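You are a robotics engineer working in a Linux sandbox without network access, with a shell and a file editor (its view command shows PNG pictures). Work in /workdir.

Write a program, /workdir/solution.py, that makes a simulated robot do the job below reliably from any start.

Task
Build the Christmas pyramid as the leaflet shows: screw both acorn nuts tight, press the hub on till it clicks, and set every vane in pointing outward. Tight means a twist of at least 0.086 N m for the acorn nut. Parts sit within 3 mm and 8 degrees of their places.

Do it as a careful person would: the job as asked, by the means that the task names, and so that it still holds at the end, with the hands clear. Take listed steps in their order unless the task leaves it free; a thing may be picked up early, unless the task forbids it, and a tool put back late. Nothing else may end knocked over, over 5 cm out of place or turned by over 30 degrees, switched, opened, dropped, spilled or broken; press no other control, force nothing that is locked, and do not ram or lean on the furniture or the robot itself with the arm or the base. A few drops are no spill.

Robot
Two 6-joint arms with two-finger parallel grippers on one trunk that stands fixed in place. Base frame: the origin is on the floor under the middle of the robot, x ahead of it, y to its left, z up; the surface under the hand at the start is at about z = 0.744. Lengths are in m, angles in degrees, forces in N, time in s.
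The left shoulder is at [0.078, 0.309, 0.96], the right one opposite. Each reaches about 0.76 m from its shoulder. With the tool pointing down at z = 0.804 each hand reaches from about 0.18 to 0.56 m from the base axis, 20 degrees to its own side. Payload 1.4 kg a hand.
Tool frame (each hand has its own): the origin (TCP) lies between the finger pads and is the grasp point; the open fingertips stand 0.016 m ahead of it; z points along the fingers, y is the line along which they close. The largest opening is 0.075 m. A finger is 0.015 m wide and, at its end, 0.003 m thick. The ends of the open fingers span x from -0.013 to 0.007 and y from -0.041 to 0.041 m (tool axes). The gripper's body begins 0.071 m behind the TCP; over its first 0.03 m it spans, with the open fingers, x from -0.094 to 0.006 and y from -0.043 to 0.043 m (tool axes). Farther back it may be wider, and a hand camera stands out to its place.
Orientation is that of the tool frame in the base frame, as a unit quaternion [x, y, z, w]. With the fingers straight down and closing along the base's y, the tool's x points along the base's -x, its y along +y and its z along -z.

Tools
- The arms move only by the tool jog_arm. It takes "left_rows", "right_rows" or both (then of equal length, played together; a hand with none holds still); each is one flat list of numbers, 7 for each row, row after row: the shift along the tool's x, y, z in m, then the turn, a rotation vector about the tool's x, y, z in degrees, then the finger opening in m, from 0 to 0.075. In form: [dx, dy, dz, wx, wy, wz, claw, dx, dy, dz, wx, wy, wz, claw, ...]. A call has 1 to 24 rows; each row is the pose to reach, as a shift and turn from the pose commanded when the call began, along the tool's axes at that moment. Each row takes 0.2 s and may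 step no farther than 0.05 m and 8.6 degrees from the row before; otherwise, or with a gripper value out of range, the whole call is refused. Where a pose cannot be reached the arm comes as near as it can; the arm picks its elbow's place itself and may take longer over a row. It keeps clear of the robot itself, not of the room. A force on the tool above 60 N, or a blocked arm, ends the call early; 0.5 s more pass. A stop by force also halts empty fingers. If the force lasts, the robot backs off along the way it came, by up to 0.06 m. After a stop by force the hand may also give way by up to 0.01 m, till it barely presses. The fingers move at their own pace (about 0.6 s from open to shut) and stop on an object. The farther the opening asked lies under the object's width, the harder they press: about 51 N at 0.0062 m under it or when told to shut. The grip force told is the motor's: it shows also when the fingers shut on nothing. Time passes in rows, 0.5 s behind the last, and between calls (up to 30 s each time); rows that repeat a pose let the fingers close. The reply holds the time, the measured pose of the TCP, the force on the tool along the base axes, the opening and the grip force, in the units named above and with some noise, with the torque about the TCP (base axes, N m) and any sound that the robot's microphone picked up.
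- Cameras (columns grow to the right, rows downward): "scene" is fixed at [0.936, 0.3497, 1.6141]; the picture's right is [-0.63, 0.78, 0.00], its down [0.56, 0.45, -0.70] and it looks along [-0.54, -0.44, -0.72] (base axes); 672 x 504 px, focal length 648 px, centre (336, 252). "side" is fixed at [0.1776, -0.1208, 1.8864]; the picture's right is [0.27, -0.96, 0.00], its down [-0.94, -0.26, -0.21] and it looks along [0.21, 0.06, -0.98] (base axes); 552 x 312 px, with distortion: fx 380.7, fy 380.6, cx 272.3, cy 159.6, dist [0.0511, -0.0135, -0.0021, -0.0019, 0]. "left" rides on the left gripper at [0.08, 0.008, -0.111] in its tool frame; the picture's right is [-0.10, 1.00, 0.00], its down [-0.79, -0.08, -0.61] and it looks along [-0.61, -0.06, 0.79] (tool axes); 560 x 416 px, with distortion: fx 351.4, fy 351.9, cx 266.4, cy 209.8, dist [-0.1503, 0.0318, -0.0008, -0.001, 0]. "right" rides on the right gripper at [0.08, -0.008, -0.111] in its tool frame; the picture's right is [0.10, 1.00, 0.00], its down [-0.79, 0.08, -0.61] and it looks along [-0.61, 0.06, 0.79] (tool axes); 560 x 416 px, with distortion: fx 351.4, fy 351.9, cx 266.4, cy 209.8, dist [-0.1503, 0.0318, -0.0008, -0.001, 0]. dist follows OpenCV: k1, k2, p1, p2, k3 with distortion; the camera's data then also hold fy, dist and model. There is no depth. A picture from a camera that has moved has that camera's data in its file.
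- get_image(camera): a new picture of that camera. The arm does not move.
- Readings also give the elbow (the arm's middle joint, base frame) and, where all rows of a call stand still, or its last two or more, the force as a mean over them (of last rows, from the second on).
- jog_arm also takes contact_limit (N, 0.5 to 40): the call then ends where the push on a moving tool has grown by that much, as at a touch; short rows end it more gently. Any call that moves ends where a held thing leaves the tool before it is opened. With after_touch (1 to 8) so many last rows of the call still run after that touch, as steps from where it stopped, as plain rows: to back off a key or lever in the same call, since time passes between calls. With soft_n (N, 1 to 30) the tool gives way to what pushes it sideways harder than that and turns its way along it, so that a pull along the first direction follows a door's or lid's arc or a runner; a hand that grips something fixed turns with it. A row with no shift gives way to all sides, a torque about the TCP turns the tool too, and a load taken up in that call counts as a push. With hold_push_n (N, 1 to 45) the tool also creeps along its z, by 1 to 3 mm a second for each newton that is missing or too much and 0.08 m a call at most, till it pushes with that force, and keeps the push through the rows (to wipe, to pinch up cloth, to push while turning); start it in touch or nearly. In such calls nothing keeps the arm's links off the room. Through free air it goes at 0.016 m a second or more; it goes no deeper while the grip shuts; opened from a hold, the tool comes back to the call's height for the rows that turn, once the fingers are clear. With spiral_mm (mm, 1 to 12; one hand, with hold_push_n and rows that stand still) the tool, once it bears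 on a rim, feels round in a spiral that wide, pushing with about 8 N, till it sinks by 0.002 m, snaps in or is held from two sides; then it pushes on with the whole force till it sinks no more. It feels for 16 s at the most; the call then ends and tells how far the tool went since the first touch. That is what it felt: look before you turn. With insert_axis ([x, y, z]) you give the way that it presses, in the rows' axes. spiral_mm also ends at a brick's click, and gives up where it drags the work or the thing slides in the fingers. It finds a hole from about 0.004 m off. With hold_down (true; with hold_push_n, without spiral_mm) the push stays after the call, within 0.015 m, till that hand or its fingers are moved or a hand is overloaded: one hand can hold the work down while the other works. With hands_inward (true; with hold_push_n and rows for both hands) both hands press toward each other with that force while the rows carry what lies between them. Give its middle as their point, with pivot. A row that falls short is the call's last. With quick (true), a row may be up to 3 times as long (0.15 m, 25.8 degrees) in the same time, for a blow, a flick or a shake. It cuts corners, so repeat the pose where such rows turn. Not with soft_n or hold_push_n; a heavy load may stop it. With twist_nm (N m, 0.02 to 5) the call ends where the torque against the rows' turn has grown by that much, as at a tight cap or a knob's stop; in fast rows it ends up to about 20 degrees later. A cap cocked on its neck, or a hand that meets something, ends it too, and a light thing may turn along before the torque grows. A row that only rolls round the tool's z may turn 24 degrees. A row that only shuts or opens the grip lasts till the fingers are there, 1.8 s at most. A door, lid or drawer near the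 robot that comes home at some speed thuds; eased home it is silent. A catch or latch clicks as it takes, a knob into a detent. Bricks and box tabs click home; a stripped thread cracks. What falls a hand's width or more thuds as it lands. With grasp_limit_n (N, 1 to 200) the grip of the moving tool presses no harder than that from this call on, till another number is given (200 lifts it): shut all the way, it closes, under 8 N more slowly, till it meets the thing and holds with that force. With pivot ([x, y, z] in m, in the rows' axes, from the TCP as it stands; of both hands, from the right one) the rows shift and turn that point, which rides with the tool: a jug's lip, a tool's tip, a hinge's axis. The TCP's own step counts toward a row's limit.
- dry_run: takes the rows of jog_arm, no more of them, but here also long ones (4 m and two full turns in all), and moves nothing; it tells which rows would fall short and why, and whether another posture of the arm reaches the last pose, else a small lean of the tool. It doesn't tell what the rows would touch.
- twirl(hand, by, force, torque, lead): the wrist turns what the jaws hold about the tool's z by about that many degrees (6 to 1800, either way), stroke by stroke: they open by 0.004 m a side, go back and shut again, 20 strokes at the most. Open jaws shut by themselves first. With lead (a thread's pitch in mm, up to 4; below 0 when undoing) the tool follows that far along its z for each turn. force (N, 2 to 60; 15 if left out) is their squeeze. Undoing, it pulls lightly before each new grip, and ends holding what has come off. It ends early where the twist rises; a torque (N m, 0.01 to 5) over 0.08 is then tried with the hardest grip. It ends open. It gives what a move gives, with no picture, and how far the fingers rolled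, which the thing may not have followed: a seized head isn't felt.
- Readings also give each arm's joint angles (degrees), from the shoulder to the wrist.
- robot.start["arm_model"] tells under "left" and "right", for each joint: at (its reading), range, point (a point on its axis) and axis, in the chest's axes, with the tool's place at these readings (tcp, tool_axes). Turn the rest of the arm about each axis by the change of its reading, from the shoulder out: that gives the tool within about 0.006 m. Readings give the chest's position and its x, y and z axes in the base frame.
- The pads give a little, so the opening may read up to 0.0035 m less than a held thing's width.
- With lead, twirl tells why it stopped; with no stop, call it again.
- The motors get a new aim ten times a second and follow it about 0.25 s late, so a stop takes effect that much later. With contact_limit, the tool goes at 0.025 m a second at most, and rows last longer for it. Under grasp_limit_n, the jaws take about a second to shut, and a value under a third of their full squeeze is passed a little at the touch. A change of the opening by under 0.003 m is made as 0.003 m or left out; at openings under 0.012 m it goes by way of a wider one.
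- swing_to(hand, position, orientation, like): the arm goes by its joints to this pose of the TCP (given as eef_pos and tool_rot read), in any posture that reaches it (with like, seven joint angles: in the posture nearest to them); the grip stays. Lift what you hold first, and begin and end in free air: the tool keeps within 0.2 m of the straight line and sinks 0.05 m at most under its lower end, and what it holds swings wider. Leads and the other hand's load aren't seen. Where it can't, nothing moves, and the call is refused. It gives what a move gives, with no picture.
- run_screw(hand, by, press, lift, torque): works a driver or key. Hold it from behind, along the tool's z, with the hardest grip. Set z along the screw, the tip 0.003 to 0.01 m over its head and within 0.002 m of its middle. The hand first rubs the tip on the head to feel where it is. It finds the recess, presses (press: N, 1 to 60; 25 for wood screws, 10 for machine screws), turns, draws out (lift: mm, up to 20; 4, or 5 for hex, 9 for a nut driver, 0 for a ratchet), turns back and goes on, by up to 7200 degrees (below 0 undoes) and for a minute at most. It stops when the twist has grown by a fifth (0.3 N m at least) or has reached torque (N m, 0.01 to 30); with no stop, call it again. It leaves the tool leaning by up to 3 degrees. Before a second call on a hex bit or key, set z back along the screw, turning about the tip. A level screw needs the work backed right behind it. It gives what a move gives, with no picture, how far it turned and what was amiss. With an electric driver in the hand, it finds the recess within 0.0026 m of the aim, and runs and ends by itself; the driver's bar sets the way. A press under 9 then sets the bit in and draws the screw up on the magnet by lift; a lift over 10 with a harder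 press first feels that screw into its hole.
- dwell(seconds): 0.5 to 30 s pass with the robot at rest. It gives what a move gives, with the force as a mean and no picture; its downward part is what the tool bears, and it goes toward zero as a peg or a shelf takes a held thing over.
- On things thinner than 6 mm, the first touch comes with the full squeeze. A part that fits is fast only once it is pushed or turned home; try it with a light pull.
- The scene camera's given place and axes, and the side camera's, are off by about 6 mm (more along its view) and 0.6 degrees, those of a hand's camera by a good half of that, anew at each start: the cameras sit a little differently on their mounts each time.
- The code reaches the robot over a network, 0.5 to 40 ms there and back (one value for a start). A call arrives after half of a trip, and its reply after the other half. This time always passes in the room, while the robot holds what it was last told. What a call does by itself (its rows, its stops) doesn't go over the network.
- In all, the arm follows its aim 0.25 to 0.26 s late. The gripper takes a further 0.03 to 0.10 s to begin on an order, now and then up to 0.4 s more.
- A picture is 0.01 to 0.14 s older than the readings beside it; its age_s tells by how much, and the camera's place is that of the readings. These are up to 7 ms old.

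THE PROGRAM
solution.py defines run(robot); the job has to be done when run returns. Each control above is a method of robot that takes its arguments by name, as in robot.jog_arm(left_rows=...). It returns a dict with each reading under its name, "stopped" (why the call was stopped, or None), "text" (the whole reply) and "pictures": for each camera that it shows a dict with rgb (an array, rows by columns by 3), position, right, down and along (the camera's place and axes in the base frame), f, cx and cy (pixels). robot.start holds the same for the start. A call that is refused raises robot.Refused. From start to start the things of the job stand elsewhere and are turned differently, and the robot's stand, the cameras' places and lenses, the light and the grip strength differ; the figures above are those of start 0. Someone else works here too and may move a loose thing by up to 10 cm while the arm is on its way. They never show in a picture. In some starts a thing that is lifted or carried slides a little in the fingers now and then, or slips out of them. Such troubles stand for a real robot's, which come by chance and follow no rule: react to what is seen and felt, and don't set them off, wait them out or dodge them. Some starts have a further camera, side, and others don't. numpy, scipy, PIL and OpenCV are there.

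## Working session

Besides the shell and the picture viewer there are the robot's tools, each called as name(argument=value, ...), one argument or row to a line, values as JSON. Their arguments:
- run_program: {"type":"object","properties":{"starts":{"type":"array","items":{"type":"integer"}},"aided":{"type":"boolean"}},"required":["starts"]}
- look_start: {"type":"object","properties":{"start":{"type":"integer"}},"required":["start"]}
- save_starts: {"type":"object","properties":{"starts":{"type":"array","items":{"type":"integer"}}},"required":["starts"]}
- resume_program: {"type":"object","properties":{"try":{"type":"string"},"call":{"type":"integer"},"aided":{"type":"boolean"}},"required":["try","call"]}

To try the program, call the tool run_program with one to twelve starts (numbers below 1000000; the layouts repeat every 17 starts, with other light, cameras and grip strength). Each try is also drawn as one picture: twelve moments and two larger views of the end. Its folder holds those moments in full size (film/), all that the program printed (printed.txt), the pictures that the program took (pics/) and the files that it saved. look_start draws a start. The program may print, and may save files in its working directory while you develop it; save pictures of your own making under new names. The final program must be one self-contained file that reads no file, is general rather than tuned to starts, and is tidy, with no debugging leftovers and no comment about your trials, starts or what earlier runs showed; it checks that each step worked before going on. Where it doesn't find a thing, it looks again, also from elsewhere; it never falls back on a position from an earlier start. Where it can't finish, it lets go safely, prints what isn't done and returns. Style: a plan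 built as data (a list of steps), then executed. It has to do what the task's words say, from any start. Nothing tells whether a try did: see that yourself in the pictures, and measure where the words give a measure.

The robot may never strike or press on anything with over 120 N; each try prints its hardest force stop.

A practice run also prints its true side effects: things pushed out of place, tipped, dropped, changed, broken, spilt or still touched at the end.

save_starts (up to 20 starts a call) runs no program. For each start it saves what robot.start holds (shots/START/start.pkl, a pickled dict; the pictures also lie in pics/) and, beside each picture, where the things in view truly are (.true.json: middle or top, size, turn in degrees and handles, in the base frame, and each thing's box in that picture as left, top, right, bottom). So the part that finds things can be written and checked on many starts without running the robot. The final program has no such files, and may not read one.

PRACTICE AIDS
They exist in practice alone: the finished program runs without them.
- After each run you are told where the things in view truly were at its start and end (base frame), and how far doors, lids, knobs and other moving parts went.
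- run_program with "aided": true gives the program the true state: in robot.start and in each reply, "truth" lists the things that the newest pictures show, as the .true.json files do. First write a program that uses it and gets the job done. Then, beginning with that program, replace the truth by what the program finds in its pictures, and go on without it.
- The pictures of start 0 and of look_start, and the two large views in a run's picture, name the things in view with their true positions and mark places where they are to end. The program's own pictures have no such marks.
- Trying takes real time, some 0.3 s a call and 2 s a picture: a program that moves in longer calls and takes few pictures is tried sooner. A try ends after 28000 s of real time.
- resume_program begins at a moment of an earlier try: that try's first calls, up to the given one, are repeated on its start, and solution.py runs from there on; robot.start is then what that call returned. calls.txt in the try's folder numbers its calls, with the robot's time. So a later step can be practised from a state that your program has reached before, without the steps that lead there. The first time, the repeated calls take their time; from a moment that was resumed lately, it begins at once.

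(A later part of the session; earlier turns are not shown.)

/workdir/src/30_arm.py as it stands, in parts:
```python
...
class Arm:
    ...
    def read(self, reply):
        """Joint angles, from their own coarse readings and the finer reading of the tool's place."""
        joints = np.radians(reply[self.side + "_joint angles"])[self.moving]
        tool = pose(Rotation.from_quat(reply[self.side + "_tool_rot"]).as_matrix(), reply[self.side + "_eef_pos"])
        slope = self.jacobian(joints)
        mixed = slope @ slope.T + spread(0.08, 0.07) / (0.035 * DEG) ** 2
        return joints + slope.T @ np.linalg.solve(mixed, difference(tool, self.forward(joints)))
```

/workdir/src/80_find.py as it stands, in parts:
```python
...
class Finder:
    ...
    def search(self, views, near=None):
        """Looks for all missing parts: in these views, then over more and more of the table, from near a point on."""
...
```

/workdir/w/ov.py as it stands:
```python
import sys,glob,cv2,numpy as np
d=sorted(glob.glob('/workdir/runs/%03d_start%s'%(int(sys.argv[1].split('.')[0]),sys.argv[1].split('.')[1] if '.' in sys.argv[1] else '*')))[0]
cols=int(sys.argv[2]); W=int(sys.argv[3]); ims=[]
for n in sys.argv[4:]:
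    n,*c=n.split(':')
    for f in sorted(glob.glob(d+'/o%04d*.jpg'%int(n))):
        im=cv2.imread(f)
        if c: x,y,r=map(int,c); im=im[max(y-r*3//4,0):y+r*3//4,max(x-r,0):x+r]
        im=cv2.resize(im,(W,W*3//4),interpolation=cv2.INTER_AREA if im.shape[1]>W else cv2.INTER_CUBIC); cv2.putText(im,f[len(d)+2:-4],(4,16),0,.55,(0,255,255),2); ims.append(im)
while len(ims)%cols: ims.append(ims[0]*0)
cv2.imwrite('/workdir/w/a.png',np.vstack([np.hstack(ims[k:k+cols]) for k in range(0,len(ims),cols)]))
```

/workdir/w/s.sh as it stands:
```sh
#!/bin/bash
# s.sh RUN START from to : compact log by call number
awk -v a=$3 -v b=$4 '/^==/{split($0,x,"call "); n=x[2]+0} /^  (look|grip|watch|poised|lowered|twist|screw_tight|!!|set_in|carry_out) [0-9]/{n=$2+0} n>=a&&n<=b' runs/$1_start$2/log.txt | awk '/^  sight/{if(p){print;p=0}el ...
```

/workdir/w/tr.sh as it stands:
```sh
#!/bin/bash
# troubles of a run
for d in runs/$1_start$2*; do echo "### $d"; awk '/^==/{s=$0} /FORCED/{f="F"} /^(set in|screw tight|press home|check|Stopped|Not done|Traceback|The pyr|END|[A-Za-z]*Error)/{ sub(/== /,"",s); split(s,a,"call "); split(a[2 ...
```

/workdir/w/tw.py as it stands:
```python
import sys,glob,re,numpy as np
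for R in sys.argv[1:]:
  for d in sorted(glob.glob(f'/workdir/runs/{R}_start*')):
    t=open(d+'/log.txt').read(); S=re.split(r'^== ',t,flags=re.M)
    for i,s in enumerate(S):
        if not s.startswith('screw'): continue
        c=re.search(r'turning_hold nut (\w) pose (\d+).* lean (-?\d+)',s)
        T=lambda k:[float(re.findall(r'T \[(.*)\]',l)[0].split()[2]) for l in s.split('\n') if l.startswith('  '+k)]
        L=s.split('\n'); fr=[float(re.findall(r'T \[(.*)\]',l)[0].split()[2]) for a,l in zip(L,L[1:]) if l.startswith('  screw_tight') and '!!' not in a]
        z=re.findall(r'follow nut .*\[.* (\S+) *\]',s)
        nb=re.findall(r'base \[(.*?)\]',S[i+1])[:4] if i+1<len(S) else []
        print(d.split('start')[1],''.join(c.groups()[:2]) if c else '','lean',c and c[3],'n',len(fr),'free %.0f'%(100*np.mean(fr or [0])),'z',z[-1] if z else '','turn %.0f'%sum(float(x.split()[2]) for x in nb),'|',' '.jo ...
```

```bash
cd /workdir; bash w/tr.sh 058 | cut -c1-200 | grep -v END; sed -i "s/T('twist')\[:24\]/T('twist')[-12:]/" w/tw.py; python w/tw.py 058; cat runs/058_start147/printed.txt | head
```

```text
### runs/058_start147
  carousel is not where it was @26
  The pyramid is built. @805
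### runs/058_start148
  The pyramid is built. @895
### runs/058_start149
  The pyramid is built. @866
### runs/058_start150
  nut slipped @319
  nut is not between the fingers @331
  nut slipped @345
  nut does not go in @363 @481
  The pyramid is built. @1120
### runs/058_start151
  angel cannot be set down as it is held @112
  vane is not seen in its seat @863
  vane cannot be set down as it is held @907 @945
  The pyramid is built. @1032
### runs/058_start152
  The pyramid is built. @774
### runs/058_start153
  The pyramid is built. @803
### runs/058_start154
  nut is not seen in its seat @369
  nut is not between the fingers @534
  The pyramid is built. @924
### runs/058_start155
  The pyramid is built. @988
### runs/058_start156
  The pyramid is built. @827
### runs/058_start157
  tea light is not where it was @192
  The pyramid is built. @959
### runs/058_start158
  nut slipped @372
  The pyramid is built. @1065
147 L13 lean 7 n 10 free 2 z 134.1 turn -0 | 5 10 18 14 11 13 16 21 11 9
147 R13 lean 7 n 10 free 2 z 134. turn -0 | 8 6 11 10 14 16 18 20 0 9
148 L13 lean 7 n 10 free 3 z 134.1 turn -0 | 13 17 8 5 7 7 7 8 11 24 16 11 31
148 R13 lean 7 n 11 free 2 z 134. turn 0 | 11 5 9 10 16 12 9 10 25 12 15 -1 32
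149 R10 lean 28 n 7 free 2 z 137.1 turn -1 | 1 7 5 3 0 1 0 5 11 22 30 9 58
149 R13 lean 7 n 10 free 4 z 134. turn -0 | 11 11 6 15 20 20 14 7
150 R13 lean 7 n 10 free 4 z 134.3 turn -0 | 11 15 16 16 16 17 15 14 17 17 17 8 19
150 R13 lean 0 n 10 free 4 z 134. turn -0 | 5 10 5 15 13 15 15 14 18 26 3 11
151 L9 lean 42 n 13 free 4 z 134.7 turn -0 | 10 11 10 15 19 15 15 9 17 14 19 6 77
151 R9 lean 35 n 15 free 5 z 134.2 turn 0 | 3 9 5 11 12 7 11 16 18 25 6 11
152 L13 lean 7 n 10 free 3 z 134. turn 0 | 7 10 13 15 22 9 6
152 R13 lean 7 n 10 free 3 z 134. turn 0 | 3 6 1 9 9 8 13 13 18 13 24 -3 12
153 R13 lean 0 n 10 free 3 z 134. turn 0 | 10 13 17 12 18 18 21 10 8
153 R13 lean 7 n 10 free 4 z 134.6 turn -0 | 7 17 11 13 13 11 19 22 6 9
154 R9 lean 35 n 15 free 3 z 134.7 turn -0 | 12 10 11 13 14 16 16 22 12 9
154 R13 lean 7 n 10 free 2 z 134.2 turn 0 | 7 9 11 13 10 11 15 15 17 28 4 11
155 L13 lean 7 n 11 free 4 z 134.3 turn -0 | 9 9 14 12 15 16 21 7 8
155 L9 lean 42 n 13 free 3 z 134.5 turn -1 | 14 13 13 11 10 13 15 11 15 14 22 16 83
156 L13 lean 7 n 10 free 2 z 134.3 turn 0 | 13 12 11 16 18 12 13 18 19 5 10
156 R13 lean 7 n 10 free 3 z 134.3 turn -0 | 9 10 8 14 11 19 18 16 3 9
157 R9 lean 28 n 14 free 2 z 134.7 turn -0 | 3 4 10 10 18 23 3 7
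157 R9 lean 42 n 11 free 2 z 135. turn -1 | 3 4 1 1 1 4 -1 8 13 28 31 6 93
158 L13 lean 7 n 10 free 3 z 134.1 turn -0 | 9 6 8 18 9 12 12 13 14 16 20 7 13
158 R13 lean 7 n 10 free 4 z 133.9 turn -0 | 12 3 6 7 12 6 13 -1 23 15 13 -1 136
```

```bash
cd /workdir; awk '/== screw/{n++} n==1' runs/058_start149/log.txt | awk '/== set/{exit} {print}' | grep -v "^  look" | sed 's/  */ /g' | cut -c1-140 | awk '!/twist [0-9]/ || NR%3==0' | head -90
```

```text
== screw tight nut attempt 0 call 388 t 832 wall 1111 cpu 82
 choose turning_hold nut R pose 10 grip 0 yaw 90 lean 28 cost 5.6
 follow nut [-0.5 0.6 0.2 -0. 0. -0. ] [ -0.3 0.6 139.9]
 jaws 396 w 22.1 g 11.7 F [-1. 0.4 -0.1] T [ 0. 0. -0.03]
 grip 396 [-0.8 -0.6 -0.7 -0. 0.2 0.1] w 22.1 g 11.7 F [-1. 0.4 -0.1] T [ 0. 0. -0.03]
 screw_tight 397 j6 82.9 w 22.1 g 12.4 F [-2.8 -2.6 1.7] T [-0.04 0. 0.02]
 follow nut [-0.2 -0.2 0.2 0. -0. -0. ] [ -0.5 0.3 139.6]
 grip 402 [-1.7 -0.2 -0.7 -0.3 0.4 0.2] w 22.1 g 11.0 F [-0.6 -0.2 0.3] T [ 0. -0.01 -0.03]
 screw_tight 403 j6 82.8 w 22.1 g 11.2 F [0.7 0.7 2.9] T [-0.06 0.05 0.03]
 grip 407 [-0.2 0.8 -1.4 -0. 0.1 0. ] w 22.1 g 11.2 F [-0.1 0. 0.4] T [ 0. -0.05 -0.02]
 screw_tight 408 j6 82.8 w 22.1 g 11.2 F [-2.5 -3.3 1.4] T [-0.05 0.06 0.03]
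 grip 412 [-0.9 -0.1 3. 0.1 0.2 0. ] w 22.1 g 15.4 F [-0.5 -0.4 -0.2] T [ 0.01 0. -0.01]
 screw_tight 413 j6 82.7 w 22.1 g 15.4 F [-1.7 -1.5 3.4] T [-0.04 0.06 0.05]
 follow nut [-0.1 -0.2 0.1 -0. -0. -0. ] [ -0.6 0.2 138.5]
 grip 418 [-0.1 2.5 3.2 0.2 -0.1 0.1] w 22.1 g 10.6 F [-1. -0.5 -0.7] T [0. 0.01 0. ]
 screw_tight 419 j6 82.4 w 22.1 g 10.9 F [-2.5 -2.2 2.1] T [-0.03 0.04 -0.02]
 grip 423 [ 0.1 -0.3 -2.5 -0. 0. -0.1] w 22.1 g 12.6 F [-0.4 0.9 0.7] T [0.02 0.04 0.02]
 !! 424 jog_arm ['stopped in row 7 (right hand): the torque grew by the amount asked; the commanded pose is now the measured one']
 screw_tight 424 j6 -22.8 w 22.1 g 13.0 F [-1.7 -0.6 -1. ] T [ 0.05 -0.07 -0.02]
 follow nut [ 0.4 -0.4 0.1 -0. 0. -0. ] [ -0.2 -0.3 138.1]
 grip 430 [-0.8 -1.6 -1.7 -0.1 0.4 -0.3] w 21.8 g 34.0 F [0.3 0. 0.7] T [-0.01 0.02 -0.02]
 twist 433 j6 -68.8 w 21.8 g 33.8 F [1. 1.4 3.5] T [ 0. 0.03 -0.01]
 twist 436 j6 -62.1 w 21.8 g 34.0 F [ 2.4 -0.1 2.1] T [0.03 0.06 0.06]
 twist 439 j6 -55.6 w 21.8 g 33.8 F [2.5 1.3 3.5] T [-0.03 0.02 0.03]
 twist 442 j6 -49.3 w 21.8 g 33.7 F [1.1 0.1 2.4] T [0.03 0.01 0.03]
 twist 445 j6 -43.0 w 21.8 g 33.1 F [2. 1.2 4.1] T [-0.01 0.06 0.07]
 twist 448 j6 -37.0 w 21.8 g 33.3 F [1. 1.2 2.7] T [0.04 0.06 0.02]
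 twist 451 j6 -30.9 w 21.8 g 33.5 F [1.8 1.3 2.1] T [0.03 0.05 0.03]
 follow nut [-0.5 0.2 0.1 0. -0. -0. ] [ -0.7 -0.1 138.1]
 grip 457 [-1.2 -0.4 -0.2 -0.2 0.4 0.2] w 22.1 g 16.4 F [-0.7 -1.4 0. ] T [ 0.01 -0.02 0.05]
 screw_tight 458 j6 82.7 w 22.1 g 15.9 F [-0.1 -0.4 2.7] T [-0.02 0.03 -0.01]
 grip 462 [-0.3 -0.2 2.2 -0.1 0.1 -0.4] w 22.1 g 15.5 F [1.6 0.5 1.1] T [-0.01 0. 0.02]
 screw_tight 463 j6 82.6 w 22.1 g 15.5 F [-2.5 -1.5 3. ] T [ 0.03 -0.01 0.03]
 grip 467 [-0. 1.2 -2.2 0.3 0.1 0.1] w 22.1 g 15.9 F [ 0.6 0.5 -0.2] T [ 0.01 0. -0.02]
 !! 468 jog_arm ['stopped in row 3 (right hand): the torque grew by the amount asked; the commanded pose is now the measured one']
 screw_tight 468 j6 -71.2 w 22.1 g 15.4 F [-1.8 -1.7 -1.2] T [ 0.02 -0.04 -0.01]
 follow nut [ 0.3 -0.9 -0. 0. 0. -0. ] [ -0.4 -1. 137.2]
 grip 474 [-0.7 0.1 3. 0.1 0.1 -0. ] w 21.8 g 34.5 F [-1.1 -1.3 0.4] T [-0.02 -0.01 0. ]
 twist 475 j6 -73.0 w 21.8 g 34.5 F [1.2 1.8 6.2] T [-0.03 0.1 0.03]
 twist 478 j6 -66.3 w 21.8 g 34.3 F [1.4 0.9 4.4] T [-0.02 0.07 0.02]
 twist 481 j6 -60.0 w 21.8 g 34.2 F [2.4 1.3 5.6] T [-0.03 0.11 0.01]
 twist 484 j6 -53.7 w 21.8 g 34.3 F [1.4 1.2 5.1] T [-0.02 0.1 -0.02]
 twist 487 j6 -47.3 w 21.8 g 34.1 F [1.7 0.9 4.9] T [0.01 0.12 0.03]
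 twist 490 j6 -40.8 w 21.8 g 34.3 F [1.6 1. 7.8] T [-0.06 0.16 0.04]
 twist 493 j6 -35.1 w 21.8 g 34.0 F [1.8 0.9 4.9] T [-0.02 0.13 0.05]
 twist 496 j6 -30.9 w 21.8 g 34.6 F [1.3 0.1 1.4] T [-0.03 0.01 0.01]
 grip 500 [-0.7 -0.7 -1.4 -0.2 0.1 0.2] w 22.1 g 22.5 F [ 0.1 -0.2 -0.3] T [0.02 0.03 0. ]
 !! 501 jog_arm ['stopped in row 5 (right hand): the torque grew by the amount asked; the commanded pose is now the measured one']
 screw_tight 501 j6 -53.9 w 22.1 g 22.3 F [-1.9 -1. 0.4] T [-0.01 -0.05 -0.02]
 follow nut [ 0.3 0.8 0.1 -0. 0. -0. ] [ -0.2 -0.2 137.1]
 grip 507 [-0.8 -0. -3.1 -0.1 0.2 -0.1] w 24.5 g 33.8 F [0.2 0.4 2.9] T [-0.02 0.03 -0.06]
 twist 508 j6 -73.2 w 24.2 g 32.5 F [-2.1 -1.2 1.8] T [0.04 0.03 0.04]
 twist 511 j6 -67.1 w 24.2 g 32.4 F [2. 0.9 2.9] T [-0.08 0.01 0.07]
 twist 514 j6 -60.3 w 23.5 g 32.9 F [-0.3 0. 2.7] T [0.01 0.03 0. ]
 twist 517 j6 -54.4 w 23.5 g 33.2 F [1.7 1.6 3.4] T [-0.03 0.08 0.05]
 twist 520 j6 -49.5 w 23.5 g 32.7 F [3.3 0.9 5.4] T [-0.12 0.17 0.3 ]
```

```bash
cd /workdir; cat > w/tw2.py <<'EOF'
import sys,glob,re,numpy as np
for R in sys.argv[1:]:
  for d in sorted(glob.glob(f'/workdir/runs/{R}_start*')):
    t=open(d+'/log.txt').read(); S=re.split(r'^== ',t,flags=re.M)
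    for i,s in enumerate(S):
        if not s.startswith('screw'): continue
        c=re.search(r'turning_hold nut (\w) pose (\d+).* lean (-?\d+)',s); L=s.split('\n')
        W=lambda k:[float(re.search(r' w (\S+)',l)[1]) for l in L if l.startswith('  '+k)]
        z=re.findall(r'follow nut .*\[.* (\S+) *\]',s)
        g=W('grip'); 
        print(d[-12:],''.join(c.groups()[:2]),'lean',c[3],'z',z[-1],'grips',len(g),'wide',[x for x in g if x>22.3 or x<21.4],'lastw',g[-1],W('twist')[-1:],'strokes odd',[x for x in W('screw_tight') if x>22.3 or x<21.4])
EOF
python w/tw2.py 053 055 058; ls runs/058_start149/o0[5-8]*.jpg | tr '\n' ' ' | sed 's/runs.058_start149.//g'
```

```text
053_start121 L13 lean 7 z 134. grips 13 wide [] lastw 21.6 [21.6] strokes odd []
053_start121 L9 lean 42 z 134. grips 17 wide [] lastw 21.6 [21.6] strokes odd []
053_start122 L13 lean 7 z 134.6 grips 12 wide [] lastw 21.6 [21.6] strokes odd []
053_start122 R13 lean 7 z 134.3 grips 12 wide [] lastw 21.6 [21.6] strokes odd []
053_start124 L13 lean 7 z 134.5 grips 12 wide [] lastw 21.6 [21.6] strokes odd []
053_start124 R13 lean 7 z 134.2 grips 13 wide [] lastw 21.6 [21.6] strokes odd []
053_start126 R10 lean 28 z 134.5 grips 18 wide [] lastw 21.7 [21.7] strokes odd []
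053_start126 R13 lean 7 z 134.3 grips 12 wide [] lastw 21.7 [21.7] strokes odd []
o0505.jpg o0530.jpg o0539.jpg o0540.jpg o0550.jpg o0551.jpg o0556.jpg o0561.jpg o0570.jpg o0592.jpg o0614.jpg o0636.jpg o0643.jpg o0659.jpg o0667.jpg o0668.jpg o0675.jpg o0676.jpg o0679.jpg o0680.jpg o0683.jpg o0690.jpg o0693.jpg o0702.jpg o0703.jpg o0709.jpg o0710.jpg o0713.jpg o0714.jpg o0719.jpg o0728.jpg o0729.jpg o0738.jpg o0739.jpg o0742.jpg o0743.jpg o0748.jpg o0757.jpg o0758.jpg o0767.jpg o0768.jpg o0771.jpg o0772.jpg o0776.jpg o0785.jpg o0786.jpg o0794.jpg o0795.jpg o0798.jpg o0799.jpg o0804.jpg o0812.jpg o0813.jpg o0823.jpg o0824.jpg o0827.jpg o0828.jpg o0832.jpg o0840.jpg o0843.jpg o0852.jpg o0853.jpg o0861.jpg o0862.jpg o0865.jpg o0866.jpg o0870.jpg o0874.jpg Traceback (most recent call last):
  File "/workdir/w/tw2.py", line 11, in <module>
    print(d[-12:],''.join(c.groups()[:2]),'lean',c[3],'z',z[-1],'grips',len(g),'wide',[x for x in g if x>22.3 or x<21.4],'lastw',g[-1],W('twist')[-1:],'strokes odd',[x for x in W('screw_tight') if x>22.3 or x<21.4])
                                                                                                                                 ~^^^^
IndexError: list index out of range
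```

```bash
cd /workdir; sed -i "s/        g=W('grip'); /        g=W('grip')\n        if not g: continue/" w/tw2.py; python w/tw2.py 053 055 058 | grep -v "wide \[\].*odd \[\]"; python w/tw2.py 053 055 058 | wc -l; cd w; python ov.py 58.149 3 620 505 530 540 556 659 668
```

```text
053_start127 L8 lean 62 z 134.1 grips 23 wide [22.4, 22.4] lastw 22.0 [22.0] strokes odd [22.4, 22.4]
053_start127 R9 lean 35 z 135.3 grips 20 wide [22.4] lastw 21.6 [21.0] strokes odd []
053_start129 R9 lean 46 z 134.2 grips 18 wide [23.4] lastw 21.6 [21.6] strokes odd []
053_start134 R9 lean 42 z 133.9 grips 19 wide [22.7] lastw 21.6 [21.6] strokes odd [22.4]
055_start137 R9 lean 35 z 134.6 grips 21 wide [24.5] lastw 24.5 [24.2] strokes odd []
055_start139 R13 lean 7 z 134. grips 12 wide [22.4] lastw 22.0 [22.0] strokes odd [22.4]
055_start140 R10 lean 35 z 134. grips 17 wide [24.0] lastw 21.6 [21.6] strokes odd []
055_start140 R9 lean 42 z 135.9 grips 18 wide [24.0, 24.4, 23.6] lastw 23.6 [23.6] strokes odd [23.6, 24.0]
055_start141 L13 lean 7 z 134.2 grips 12 wide [22.4] lastw 21.8 [21.4] strokes odd []
055_start144 R7 lean 42 z 135.6 grips 22 wide [24.0, 24.3, 24.3] lastw 24.3 [24.3] strokes odd [24.3, 24.3]
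055_start144 R9 lean 35 z 134.3 grips 20 wide [22.5] lastw 21.6 [21.6] strokes odd [22.5]
055_start145 R9 lean 42 z 134.5 grips 27 wide [24.3, 24.0, 23.8, 23.8] lastw 21.6 [21.6] strokes odd [24.3, 24.0, 23.8]
058_start149 R10 lean 28 z 137.1 grips 13 wide [24.5] lastw 24.5 [23.5] strokes odd []
058_start154 R9 lean 35 z 134.7 grips 17 wide [22.4, 22.4, 22.4, 22.4] lastw 21.7 [21.7] strokes odd [22.4, 22.4, 22.4, 22.4]
058_start154 R13 lean 7 z 134.2 grips 12 wide [22.4] lastw 22.0 [22.0] strokes odd [22.4]
058_start157 R9 lean 42 z 135. grips 21 wide [23.8, 24.8] lastw 24.8 [24.5] strokes odd [23.8]
058_start158 R13 lean 7 z 133.9 grips 19 wide [] lastw 21.6 [21.6] strokes odd [22.4]
71
```

View /workdir/w/a.png

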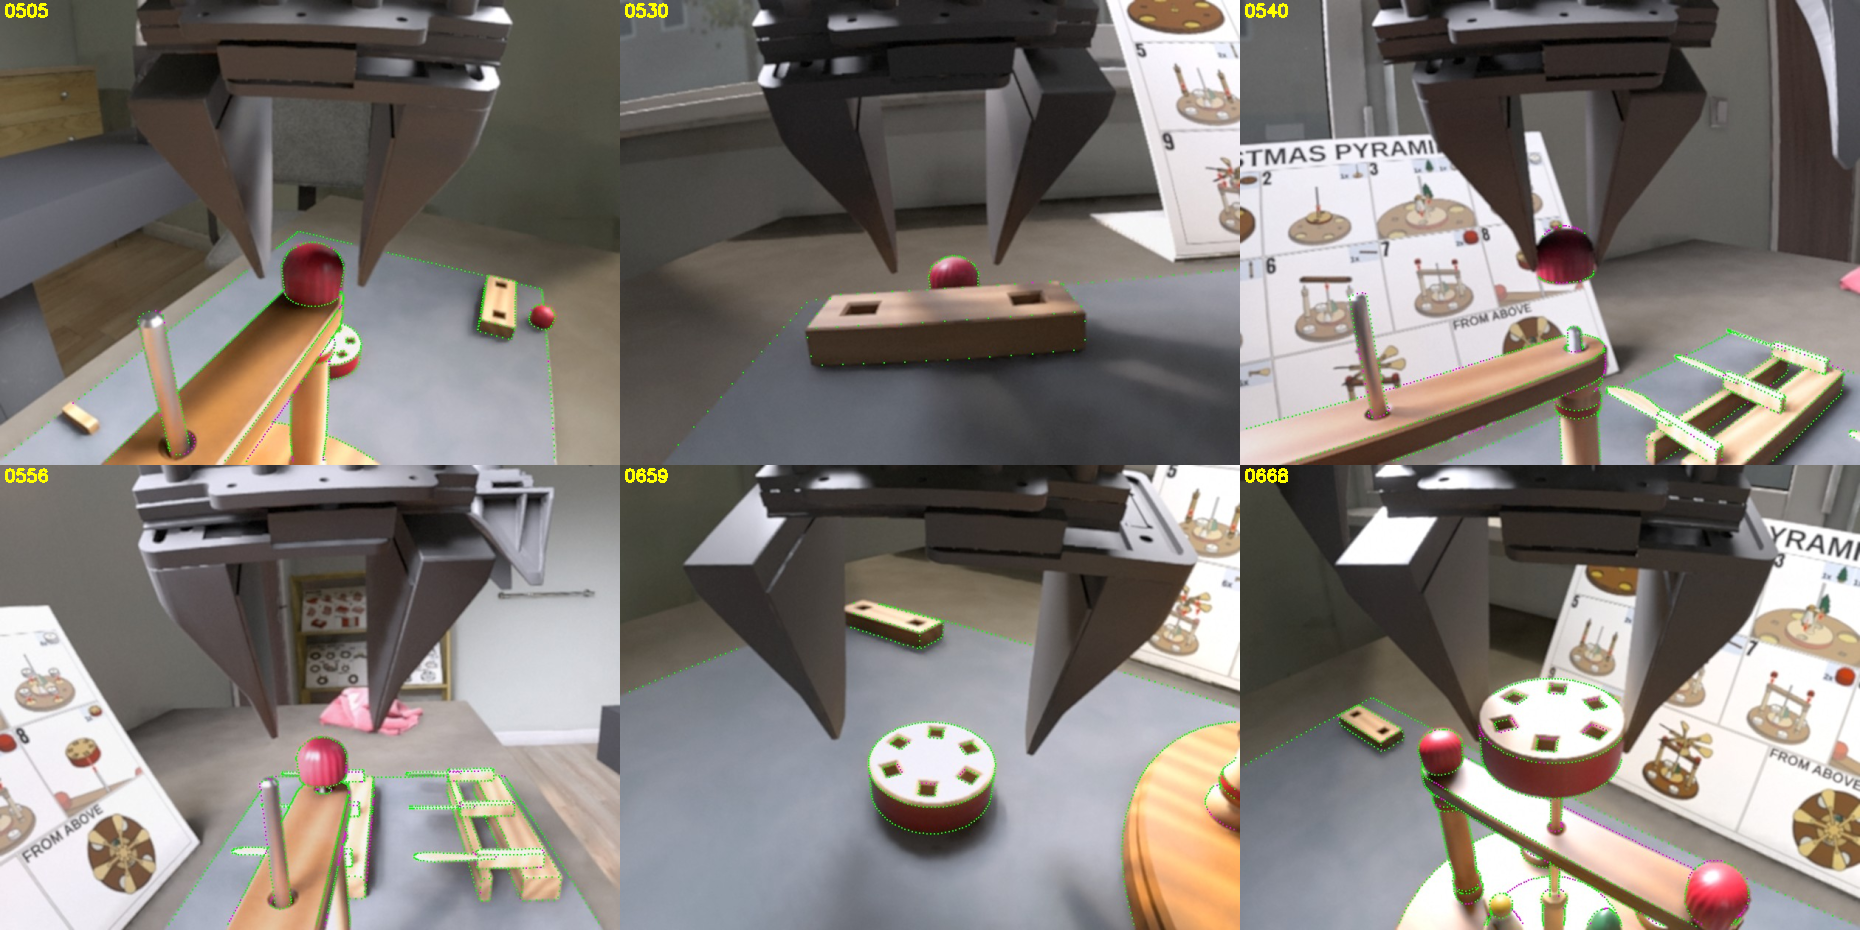

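```bash
cd /workdir; sed -n 1,120p src/70_plan.py
```

```text
# ---------------------------------------------------------------------------
# Planning: clear postures, and clear ways between them.
# ---------------------------------------------------------------------------

LEANS = np.unique(np.outer((-1, 1), np.r_[0:43:7, 46:63:4, 68:181:8]))


@functools.lru_cache(maxsize=None)
def holds_on(kind):
    """Tool poses in a part's frame by grip, yaw and lean, and their costs: infinite where the hand fouls the part."""
    turns = spin(np.radians(kind.yaws))[:, None] @ pose(rot(np.outer(-LEANS * DEG, Y)) @ DOWN)
    tools, costs = [], []
    for grip in kind.grips:
        tools.append(at(*grip.point) @ tilted((grip.roll, 0)) @ turns @ shift(-PAD))
        balls, clear = gripper_balls(grip.width * MM), True
        for solid in kind.shape.solids:
            gripped = solid.distance(np.array([grip.point]) * MM)[0] < 0
            narrow = not grip.roll and np.ptp(solid.corners[:, 1]) < grip.width * MM
            chosen = balls[:len(PALM_BALLS)] if gripped or narrow else balls
            centres = apply(tools[-1], chosen[:, :3])
            gaps = solid.distance(centres.reshape(-1, 3)).reshape(centres.shape[:-1]) - chosen[:, 3]
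            clear &= gaps.min(axis=-1) > 1.5 * MM
        costs.append(np.where(clear, grip.cost, np.inf))
    return np.array(tools), np.array(costs)


class Planner:
    MARGIN = 14 * MM

    def __init__(self, bench):
        self.bench = bench
        self.leeway = 0.0  # how much of the padding round the hands may be used up

    def gaps_to(self, nodes, centres, radii):
        """How far balls are from these nodes, up to the margin."""
        points, radii = centres.reshape(-1, 3), np.broadcast_to(radii, centres.shape[:-1]).ravel()
        gaps = np.full(len(points), self.MARGIN)
        low, high = points.T - (radii + self.MARGIN), points.T + (radii + self.MARGIN)
        low, high = np.ascontiguousarray(low), np.ascontiguousarray(high)
        least, most = low.min(axis=1), high.max(axis=1)
        for node in nodes:
            where = node.pose
            corners = apply(where, node.shape.corners)
            start, end = corners.min(axis=0), corners.max(axis=0)
            if np.any(start > most) or np.any(end < least):
                continue
            near = np.flatnonzero(np.all((low < end[:, None]) & (high > start[:, None]), axis=0))
            for chosen in (near[radii[near] < 8 * MM], near[radii[near] >= 8 * MM]):
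                if len(chosen):
                    farthest = self.MARGIN + radii[chosen].max()
                    distance = node.shape.distance(apply(inverse(where), points[chosen]), farthest)
                    gaps[chosen] = np.minimum(gaps[chosen], distance - radii[chosen])
        return gaps.reshape(centres.shape[:-1])

    def gaps(self, hand, joints, width, other_arm, skip=None, load=None):
        """Centres of the hand's balls in a stack of postures, and their gaps."""
        bench = self.bench
        centres, radii, own = hand.balls(joints, width)
        if load is not None:
            centres = np.concatenate([centres, apply(hand.tool_at(joints) @ load.local, load.dots)], axis=1)
            radii = np.r_[radii, np.full(len(load.dots), 1.5 * MM)]
        things = [node for node in bench.things + [bench.table] if not (node.rides_on(hand.tool) or node is skip)]
        gaps = self.gaps_to(things, centres, radii)
        some = (radii > 12 * MM) | (np.arange(len(radii)) % 6 == 0)
        gaps[:, some] = np.minimum(gaps[:, some], self.gaps_to(other_arm, centres[:, some], 1.5 * radii[some] + 0.03))
        gaps[:, :own.shape[1]] = np.minimum(gaps[:, :own.shape[1]], own)
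        # The robot keeps off its shelf by its own readings, wherever the hand truly is.
        read = apply(hand.arm.forward(joints) @ inverse(hand.tool_at(joints)), centres[:, some])
        shelf = Node(at(2, 0, 0), shape=TRUNK_SHAPE)
        gaps[:, some] = np.minimum(gaps[:, some], self.gaps_to([shelf], read, radii[some]))
        return centres, gaps

    def costs(self, hand, tools, width, skip=None, least=0.0, other_arm=None):
        """How awkward tool poses are: near the arm's limits or near things. Infinite where they are not to be had."""
        costs, other_arm = np.full(len(tools), np.inf), other_arm or hand.partner.parked_nodes
        near = np.flatnonzero(hand.solve(tools, rounds=0)[1] > -8 * DEG) if len(tools) else ()
        for first in range(0, len(near), 200):
            joints, room = hand.solve(tools[near[first:first + 200]], rounds=4)
            reached = (room > 2.5 * DEG) & (joints[:, 2] < 160 * DEG)
            if reached.any():
                joints, room = joints[reached], room[reached]
                gaps = self.gaps(hand, joints, width, other_arm, skip)[1]
                tight, bulky = gaps.min(axis=1), gaps[:, :len(PALM_BALLS)].min(axis=1)
                cost = (2 * np.exp(-room / (6 * DEG)) + np.exp((joints[:, 2] / DEG - 150) / 10)
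                        + 1.5 * np.exp(np.minimum((least - tight) / (2 * MM), 2))
                        + 2 * np.exp(-np.maximum(bulky, 0) / (5 * MM)))
                costs[near[first:first + 200][reached]] = np.where(tight >= least - self.leeway, cost, np.inf)
        return costs

    def hold_costs(self, hand, part, wheres, rise, wanted=True):
        """Costs by pose, grip, yaw and lean of coming in to the part, gripping it and lifting it by rise."""
        local, costs = holds_on(part.kind)
        tools = np.array(wheres)[:, None, None, None] @ local
        slant = np.abs(tools[..., 2, 1])
        costs = costs + 0.8 * angle_between(tools[..., :3, 2], -Z) ** 2 + 8 * slant ** 2
        costs[~((tools[..., 2, 2] < 0.1) & (slant < part.kind.slant) & wanted)] = np.inf
        for k, grip in enumerate(part.kind.grips):
            for up, back, width in ((0, 0, grip.opening), (rise, 0, grip.width), (0, grip.back, grip.opening),
                                    (0, grip.back / 2, grip.opening), (0, 0, grip.width)):
                alive = costs[:, k] < np.inf
                stage = shift(up * Z) @ tools[:, k][alive] @ at(0, 0, -back)
                costs[:, k][alive] += self.costs(hand, stage, width * MM, part) / 2
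        return costs

    def stations(self, hand, joints):
        """Postures above the given one, some drawn in toward the arm's foot or pushed away from it."""
        tool = hand.tool_at(joints)
        inward = unit((hand.arm.foot - tool[:3, 3]) * [1, 1, 0])
        offsets = [up * Z + back * inward
                   for up in (0.0, 0.025, 0.06, 0.11, 0.17, 0.25) for back in (-0.05, 0, 0.05, 0.13)]
        found, room = hand.solve(shift(np.array(offsets)) @ tool)
        return found[room > 3 * DEG]

    def route(self, hand, goal):
        """Corners of a short way in joint space that keeps the margin, save near its two ends."""
        ends, other = np.array([hand.joints, goal]), hand.partner
        width, other_arm = max(hand.width, hand.opening), other.nodes(other.joints)
        end_centres, end_gaps = self.gaps(hand, ends, width, other_arm, load=hand.held)
```

```bash
cd /workdir; X="look" W=120 bash w/s.sh 058 150 305 500 | cut -c1-120 | head -130
```

```text
 lowered 313 True [0.1 0.7 0.1 0.2 0.1 0.2] w 25.3
 sight beam q 0.71 473 [-0.3 0.1 0.2 -1.3 0 0.5] 0.76/158 0.66/315
 sits [0.3 0.5 0.4 0.2 -0.9 0]
 still_there beam q 0.74 525 [-0.1 -0.2 -0.1 0 0.7 -0.1] 0.84/198 0.65/327
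== set in nut attempt 0 call 319 t 704
 choose take nut L pose 1 grip 0 yaw 120 lean 7 cost 1.1
 pick nut q 0.86 63 [0.3 0 0 -0.1 0 0]
 jaws 326 w 21.8
 grip 326 [0.4 -0.3 0.2 0 -0.1 -0.1] w 21.8
 !! 328 jog_arm ['heard: thud', 'stopped in row 17 (left hand): the held thing left the tool; the commanded pose is now 
set in nut: the nut slipped out of the fingers
== set in nut attempt 1 call 331 t 734
 inspect nut [-32. 112. 211.] tilt 0
 examine 0.69 nut [-7. 121. 12.] tilt 87
 choose take nut L pose 0 grip 0 yaw 0 lean -180 cost inf
 choose take nut L pose 0 grip 0 yaw 195 lean 148 cost 5.4
 choose stopover nut L pose 9 grip 0 yaw 195 lean 148 cost 11.6
 pick nut q 0.72 114 [-1. -0.2 7.8 -3.2 1.5 -0.5]
 !! 339 jog_arm ["left hand out of reach, approached as far as the arm can: row 7 (row 7: the arm would meet the robot's
 !! 341 jog_arm ["left hand out of reach, approached as far as the arm can: row 2 (row 2: the arm would meet the robot's
 jaws 342 w 11.6
set in nut: the nut is not between the fingers
== set in nut attempt 2 call 345 t 770
 inspect nut [-219. 363. 16.] tilt 169
 examine 0.63 nut [-219. 362. 12.] tilt 165
 examine 0.64 nut [-219. 362. 12.] tilt 166
 choose take nut L pose 0 grip 0 yaw 0 lean -180 cost inf
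 choose take nut L pose 0 grip 0 yaw 225 lean 148 cost 3.6
 choose stopover nut L pose 9 grip 0 yaw 195 lean 140 cost 9.7
 !! 352 jog_arm ["left hand out of reach, approached as far as the arm can: row 24 (row 24: the arm would meet the robot
 pick nut q 0.72 110 [1.5 3. 4.9 -9.1 8.6 -5.5]
 jaws 357 w 24.6
 grip 357 [-1.6 -0.1 0.1 0.1 0.2 -0.2] w 24.6
 put_down [89. 308. 26.] [-0.08 -0.98 -0.19]
 !! 360 jog_arm ['heard: thud', 'stopped in row 19 (left hand): the held thing left the tool; the commanded pose is now 
set in nut: the nut slipped out of the fingers
== set in nut attempt 3 call 363 t 829
 inspect nut [94. 308. 104.] tilt 101
 examine 0.70 nut [98. 294. 20] tilt 5
 choose take nut L pose 1 grip 0 yaw 180 lean 14 cost 0.7
 pick nut q 0.85 63 [0.7 0.4 0 0.9 -4. -0.3]
 jaws 372 w 21.8
 grip 372 [0.8 -0.1 1.1 -0.1 -0.3 -0.1] w 21.8
 watch 377 2 angle 85 dist 308
 follow pillar [0 -0.1 0.1 -0.2 0 0] [0 73.9 6.1]
 sight nut q 0.77 62 [-0.7 -0.1 2.9 -0.6 -1.4 0.2] 0.62/23 0.76/39
 poised 381 [0.4 -0.3 0.6 0 0 0]
 lowered 385 False [3.9 -2.1 7.1 -1.3 -1.2 0.2] w 21.8
 follow pillar [-1. 0.2 0 0.9 1.5 0] [-1.1 74.2 6.1]
 sight nut q 0.82 64 [0.6 0.1 -0.6 -1.7 1.5 0.9] 0.73/24 0.81/40
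 SITS NOT [-0.3 1.6 7.5 -0.2 -3.2 0]
 follow pillar [0.9 -0.2 -0.1 -0.6 -1.5 0] [-0.1 73.9 6.]
 sight nut q 0.76 67 [-0.7 0.1 0.9 -0.7 -1.5 0.3] 0.67/27 0.77/40
 follow pillar [0.1 -0.1 0.1 0 0 0] [-0.1 73.8 6.]
 sight nut q 0.78 65 [-0.3 0 0.5 -0.4 -0.5 0.2] 0.66/24 0.78/41
 poised 394 [0.3 0.2 0.2 0 -0.1 0]
 lowered 397 False [2.8 -1.2 6. -1. -0.9 0.3] w 21.8
 follow pillar [-0.2 0.2 0.1 0.6 0.6 0] [-0.3 74.1 6.1]
 sight nut q 0.78 74 [0.9 0 -1.2 -0.6 1.5 0.3] 0.66/25 0.79/49
 SITS NOT [1.6 0.7 7.8 -0.3 -1. 0]
 follow pillar [0.3 -0.2 0 -0.2 -0.4 0] [0 73.9 6.1]
 sight nut q 0.74 67 [-0.5 0 0.6 0.3 -0.8 -0.1] 0.63/27 0.75/40
 follow pillar [0 0 0 0 0 0] [0.1 73.8 6.2]
 sight nut q 0.74 67 [-0.2 0 0.4 -0.1 -0.2 0] 0.63/26 0.76/41
 poised 405 [-0.3 0 0.1 0 0 -0.1]
 lowered 408 False [3.5 -1.6 6.6 -0.9 -1.2 0.1] w 21.8
 follow pillar [-1.5 0.4 -0.2 0.4 1.3 0] [-1.4 74.2 5.9]
 sight nut q 0.80 68 [0 -0.1 0.1 -0.6 0.9 0.4] 0.75/25 0.82/43
 SITS NOT [0.8 0.2 7.4 -1.4 -2.8 0]
 follow pillar [1.2 -0.4 0 -1. -1.5 0] [-0.2 73.8 5.9]
 sight nut q 0.75 65 [-0.3 0.1 0.4 -0.2 -1.6 0.1] 0.61/25 0.74/40
 follow pillar [0.1 -0.1 0 0 0.1 0] [-0.1 73.7 6.]
 sight nut q 0.77 66 [-0.4 0 0.8 -0.2 -0.7 0.1] 0.70/25 0.74/41
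 poised 417 [0.3 -0.3 -0.5 -0.1 -0.1 0.1]
 lowered 420 False [3. -1.9 6.1 -1. -0.9 0.3] w 21.7
 follow pillar [-0.5 0.4 0.2 0.9 0.9 0] [-0.6 74.1 6.2]
 sight nut q 0.78 74 [1.1 0.1 -1.6 -1. 1.5 0.6] 0.66/25 0.78/49
 SITS NOT [0.8 1.4 7.5 -1.6 -1.4 0]
 follow pillar [0.6 -0.4 0 -0.6 -0.8 0] [0.1 73.7 6.2]
 sight nut q 0.76 67 [-0.8 0.2 0.9 -0.8 -2. 0.4] 0.59/27 0.74/40
 follow pillar [0 0 0 0 0 0] [0.1 73.7 6.1]
 sight nut q 0.78 66 [-0.7 0.1 1.2 -0.8 -1.7 0.3] 0.64/26 0.76/40
 poised 429 [-0.3 -0.1 0.5 0 0 -0.2]
 lowered 432 False [3.1 -2.3 6.4 -0.9 -1. 0.1] w 21.7
 follow pillar [-1.1 0.5 0 0.7 1.2 0] [-1. 74.3 6.1]
 sight nut q 0.79 73 [0.9 0.1 -1.2 -1.1 1.4 0.6] 0.71/26 0.79/47
 SITS NOT [0.4 0.7 7.7 -0.1 -2.2 0]
 follow pillar [0.9 -0.5 -0.1 -1. -1.3 0] [-0.1 73.8 6.]
 sight nut q 0.77 66 [-0.9 0.1 1.1 -0.4 -1.8 0.2] 0.66/26 0.75/40
 follow pillar [0.1 0 0 0 0 0] [0 73.7 6.]
 sight nut q 0.78 67 [-0.3 0 0.3 0.1 -1.3 0] 0.70/27 0.76/40
 poised 441 [-0.3 0.3 -0.7 0.1 0 0.1]
 lowered 444 False [2.9 -1.8 6.1 -0.8 -1. 0.1] w 21.7
 follow pillar [0 0.1 0.1 0.4 0.2 0] [0 73.8 6.1]
 sight nut q 0.77 63 [0.3 0.1 -0.5 -0.8 -0.1 0.4] 0.65/23 0.76/40
 SITS NOT [3.8 -1.2 7.5 -1. -1. 0]
 follow pillar [0.2 0 0.1 -0.1 -0.1 0] [0.1 73.8 6.1]
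 sight nut q 0.75 66 [-0.1 0 0.2 0.1 0 -0.1] 0.60/26 0.74/40
 follow pillar [0 0 0 0 0 0] [0.1 73.8 6.2]
 sight nut q 0.74 66 [0 0 0.3 0 0.6 0] 0.61/26 0.73/40
 poised 453 [0.3 -0.3 0.5 -0.1 -0.2 -0.1]
 lowered 457 False [3.3 -3.2 6.9 -1. -1.1 -0.1] w 21.7
 follow pillar [-0.8 0.2 -0.1 0.3 0.9 0] [-0.7 74. 6.1]
 sight nut q 0.77 73 [0.2 0 -0.2 -0.8 0.5 0.4] 0.68/26 0.77/47
 SITS NOT [0.4 -3.4 7.8 -1.2 -2.1 0]
 follow pillar [0.8 -0.2 0.1 -0.5 -1. 0] [0.1 73.7 6.2]
 sight nut q 0.75 76 [0 0.2 -0.1 -0.2 0.4 0.1] 0.58/27 0.75/49
 follow pillar [0 0 0 0 0 0] [0.1 73.7 6.2]
 sight nut q 0.74 67 [-0.4 0 0.4 0 -0.5 0] 0.62/27 0.74/40
 poised 465 [-0.3 -0.4 0.4 0 0 -0.1]
 lowered 469 False [3.2 -2.1 6.6 -1.1 -1.1 0.1] w 21.7
 follow pillar [-1.3 0.6 0 0.9 1.4 0] [-1.3 74.3 6.2]
 sight nut q 0.79 69 [0.9 0 -1. -0.7 1.4 0.5] 0.67/26 0.78/43
 SITS NOT [0.8 1.4 7.6 -1.8 -2.4 0]
 follow pillar [1.1 -0.5 -0.2 -1. -1.5 0] [-0.1 73.8 6.]
 sight nut q 0.74 64 [-0.9 0.2 0.9 -0.4 -2.3 0.2] 0.62/24 0.77/40
set in nut: the nut does not go in
 put_down [99. 294. 20] [-0.01 -0.09 1.]
 sight nut q 0.88 46 [0.1 -0.2 0.1 1.4 1.3 -0.8]
== set in nut attempt 4 call 481 t 1028
 inspect nut [99. 294. 20] tilt 5
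 examine 0.71 nut [98. 294. 20] tilt 5
 choose take nut L pose 1 grip 0 yaw 300 lean -14 cost 1.0
 pick nut q 0.82 61 [-0.6 0.1 0 4.2 1.3 -0.3]
 jaws 490 w 22.4
 grip 490 [0.6 0.4 1.2 -0.2 -0.2 0.2] w 22.4
 watch 493 2 angle 57 dist 308
 follow pillar [0 0.3 0.2 0.3 0.2 0] [-0.1 74.1 6.2]
 sight nut q 0.74 67 [-2. -0.3 4.9 0.8 12.4 0.2] 0.60/31 0.82/36
 poised 497 [-0.4 0 0.8 -0.1 0.1 0.1]
```

```bash
cd /workdir; X="look" W=120 bash w/s.sh 058 150 497 560 | cut -c1-110 | grep -v "follow\|sight" | head -40; cd w; python ov.py 58.150 4 480 369 379 387 386 487 495 501 502
```

```text
 poised 497 [-0.4 0 0.8 -0.1 0.1 0.1]
 lowered 500 False [1.4 -3.5 6. -1.4 -0.7 0] w 22.3
 SITS NOT [-0.5 -3.4 5.2 -3.8 -1.1 0]
 poised 509 [0 -0.2 0.4 0 0 0]
 lowered 512 False [0.2 -1. 3.4 -0.5 -0.3 -0.1] w 22.3
 SITS NOT [-0.1 -1.3 5.2 -1.5 0.1 0]
 poised 523 [0 -0.2 -0.3 0.1 -0.1 -0.1]
 lowered 526 False [1.4 -2.1 4.8 -0.8 -0.6 -0.1] w 22.3
 SITS NOT [-1.3 -3.1 5.4 -1.9 -1. 0]
 poised 534 [0.1 0 0.5 -0.1 0 0.1]
 lowered 537 False [1. -2. 4.6 -0.7 -0.4 -0.2] w 22.3
 SITS NOT [0.7 -1.9 5.3 -2.4 0.2 0]
 poised 547 [0.2 0.6 -0.3 0.1 0 0]
 lowered 550 False [1.8 -1. 4.1 -0.7 -0.4 -0.1] w 22.1
 SITS NOT [-0.9 -1.5 5.1 -2.1 -0.5 0]
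 poised 559 [-0.1 0.3 -0.3 0 0.1 0]
```

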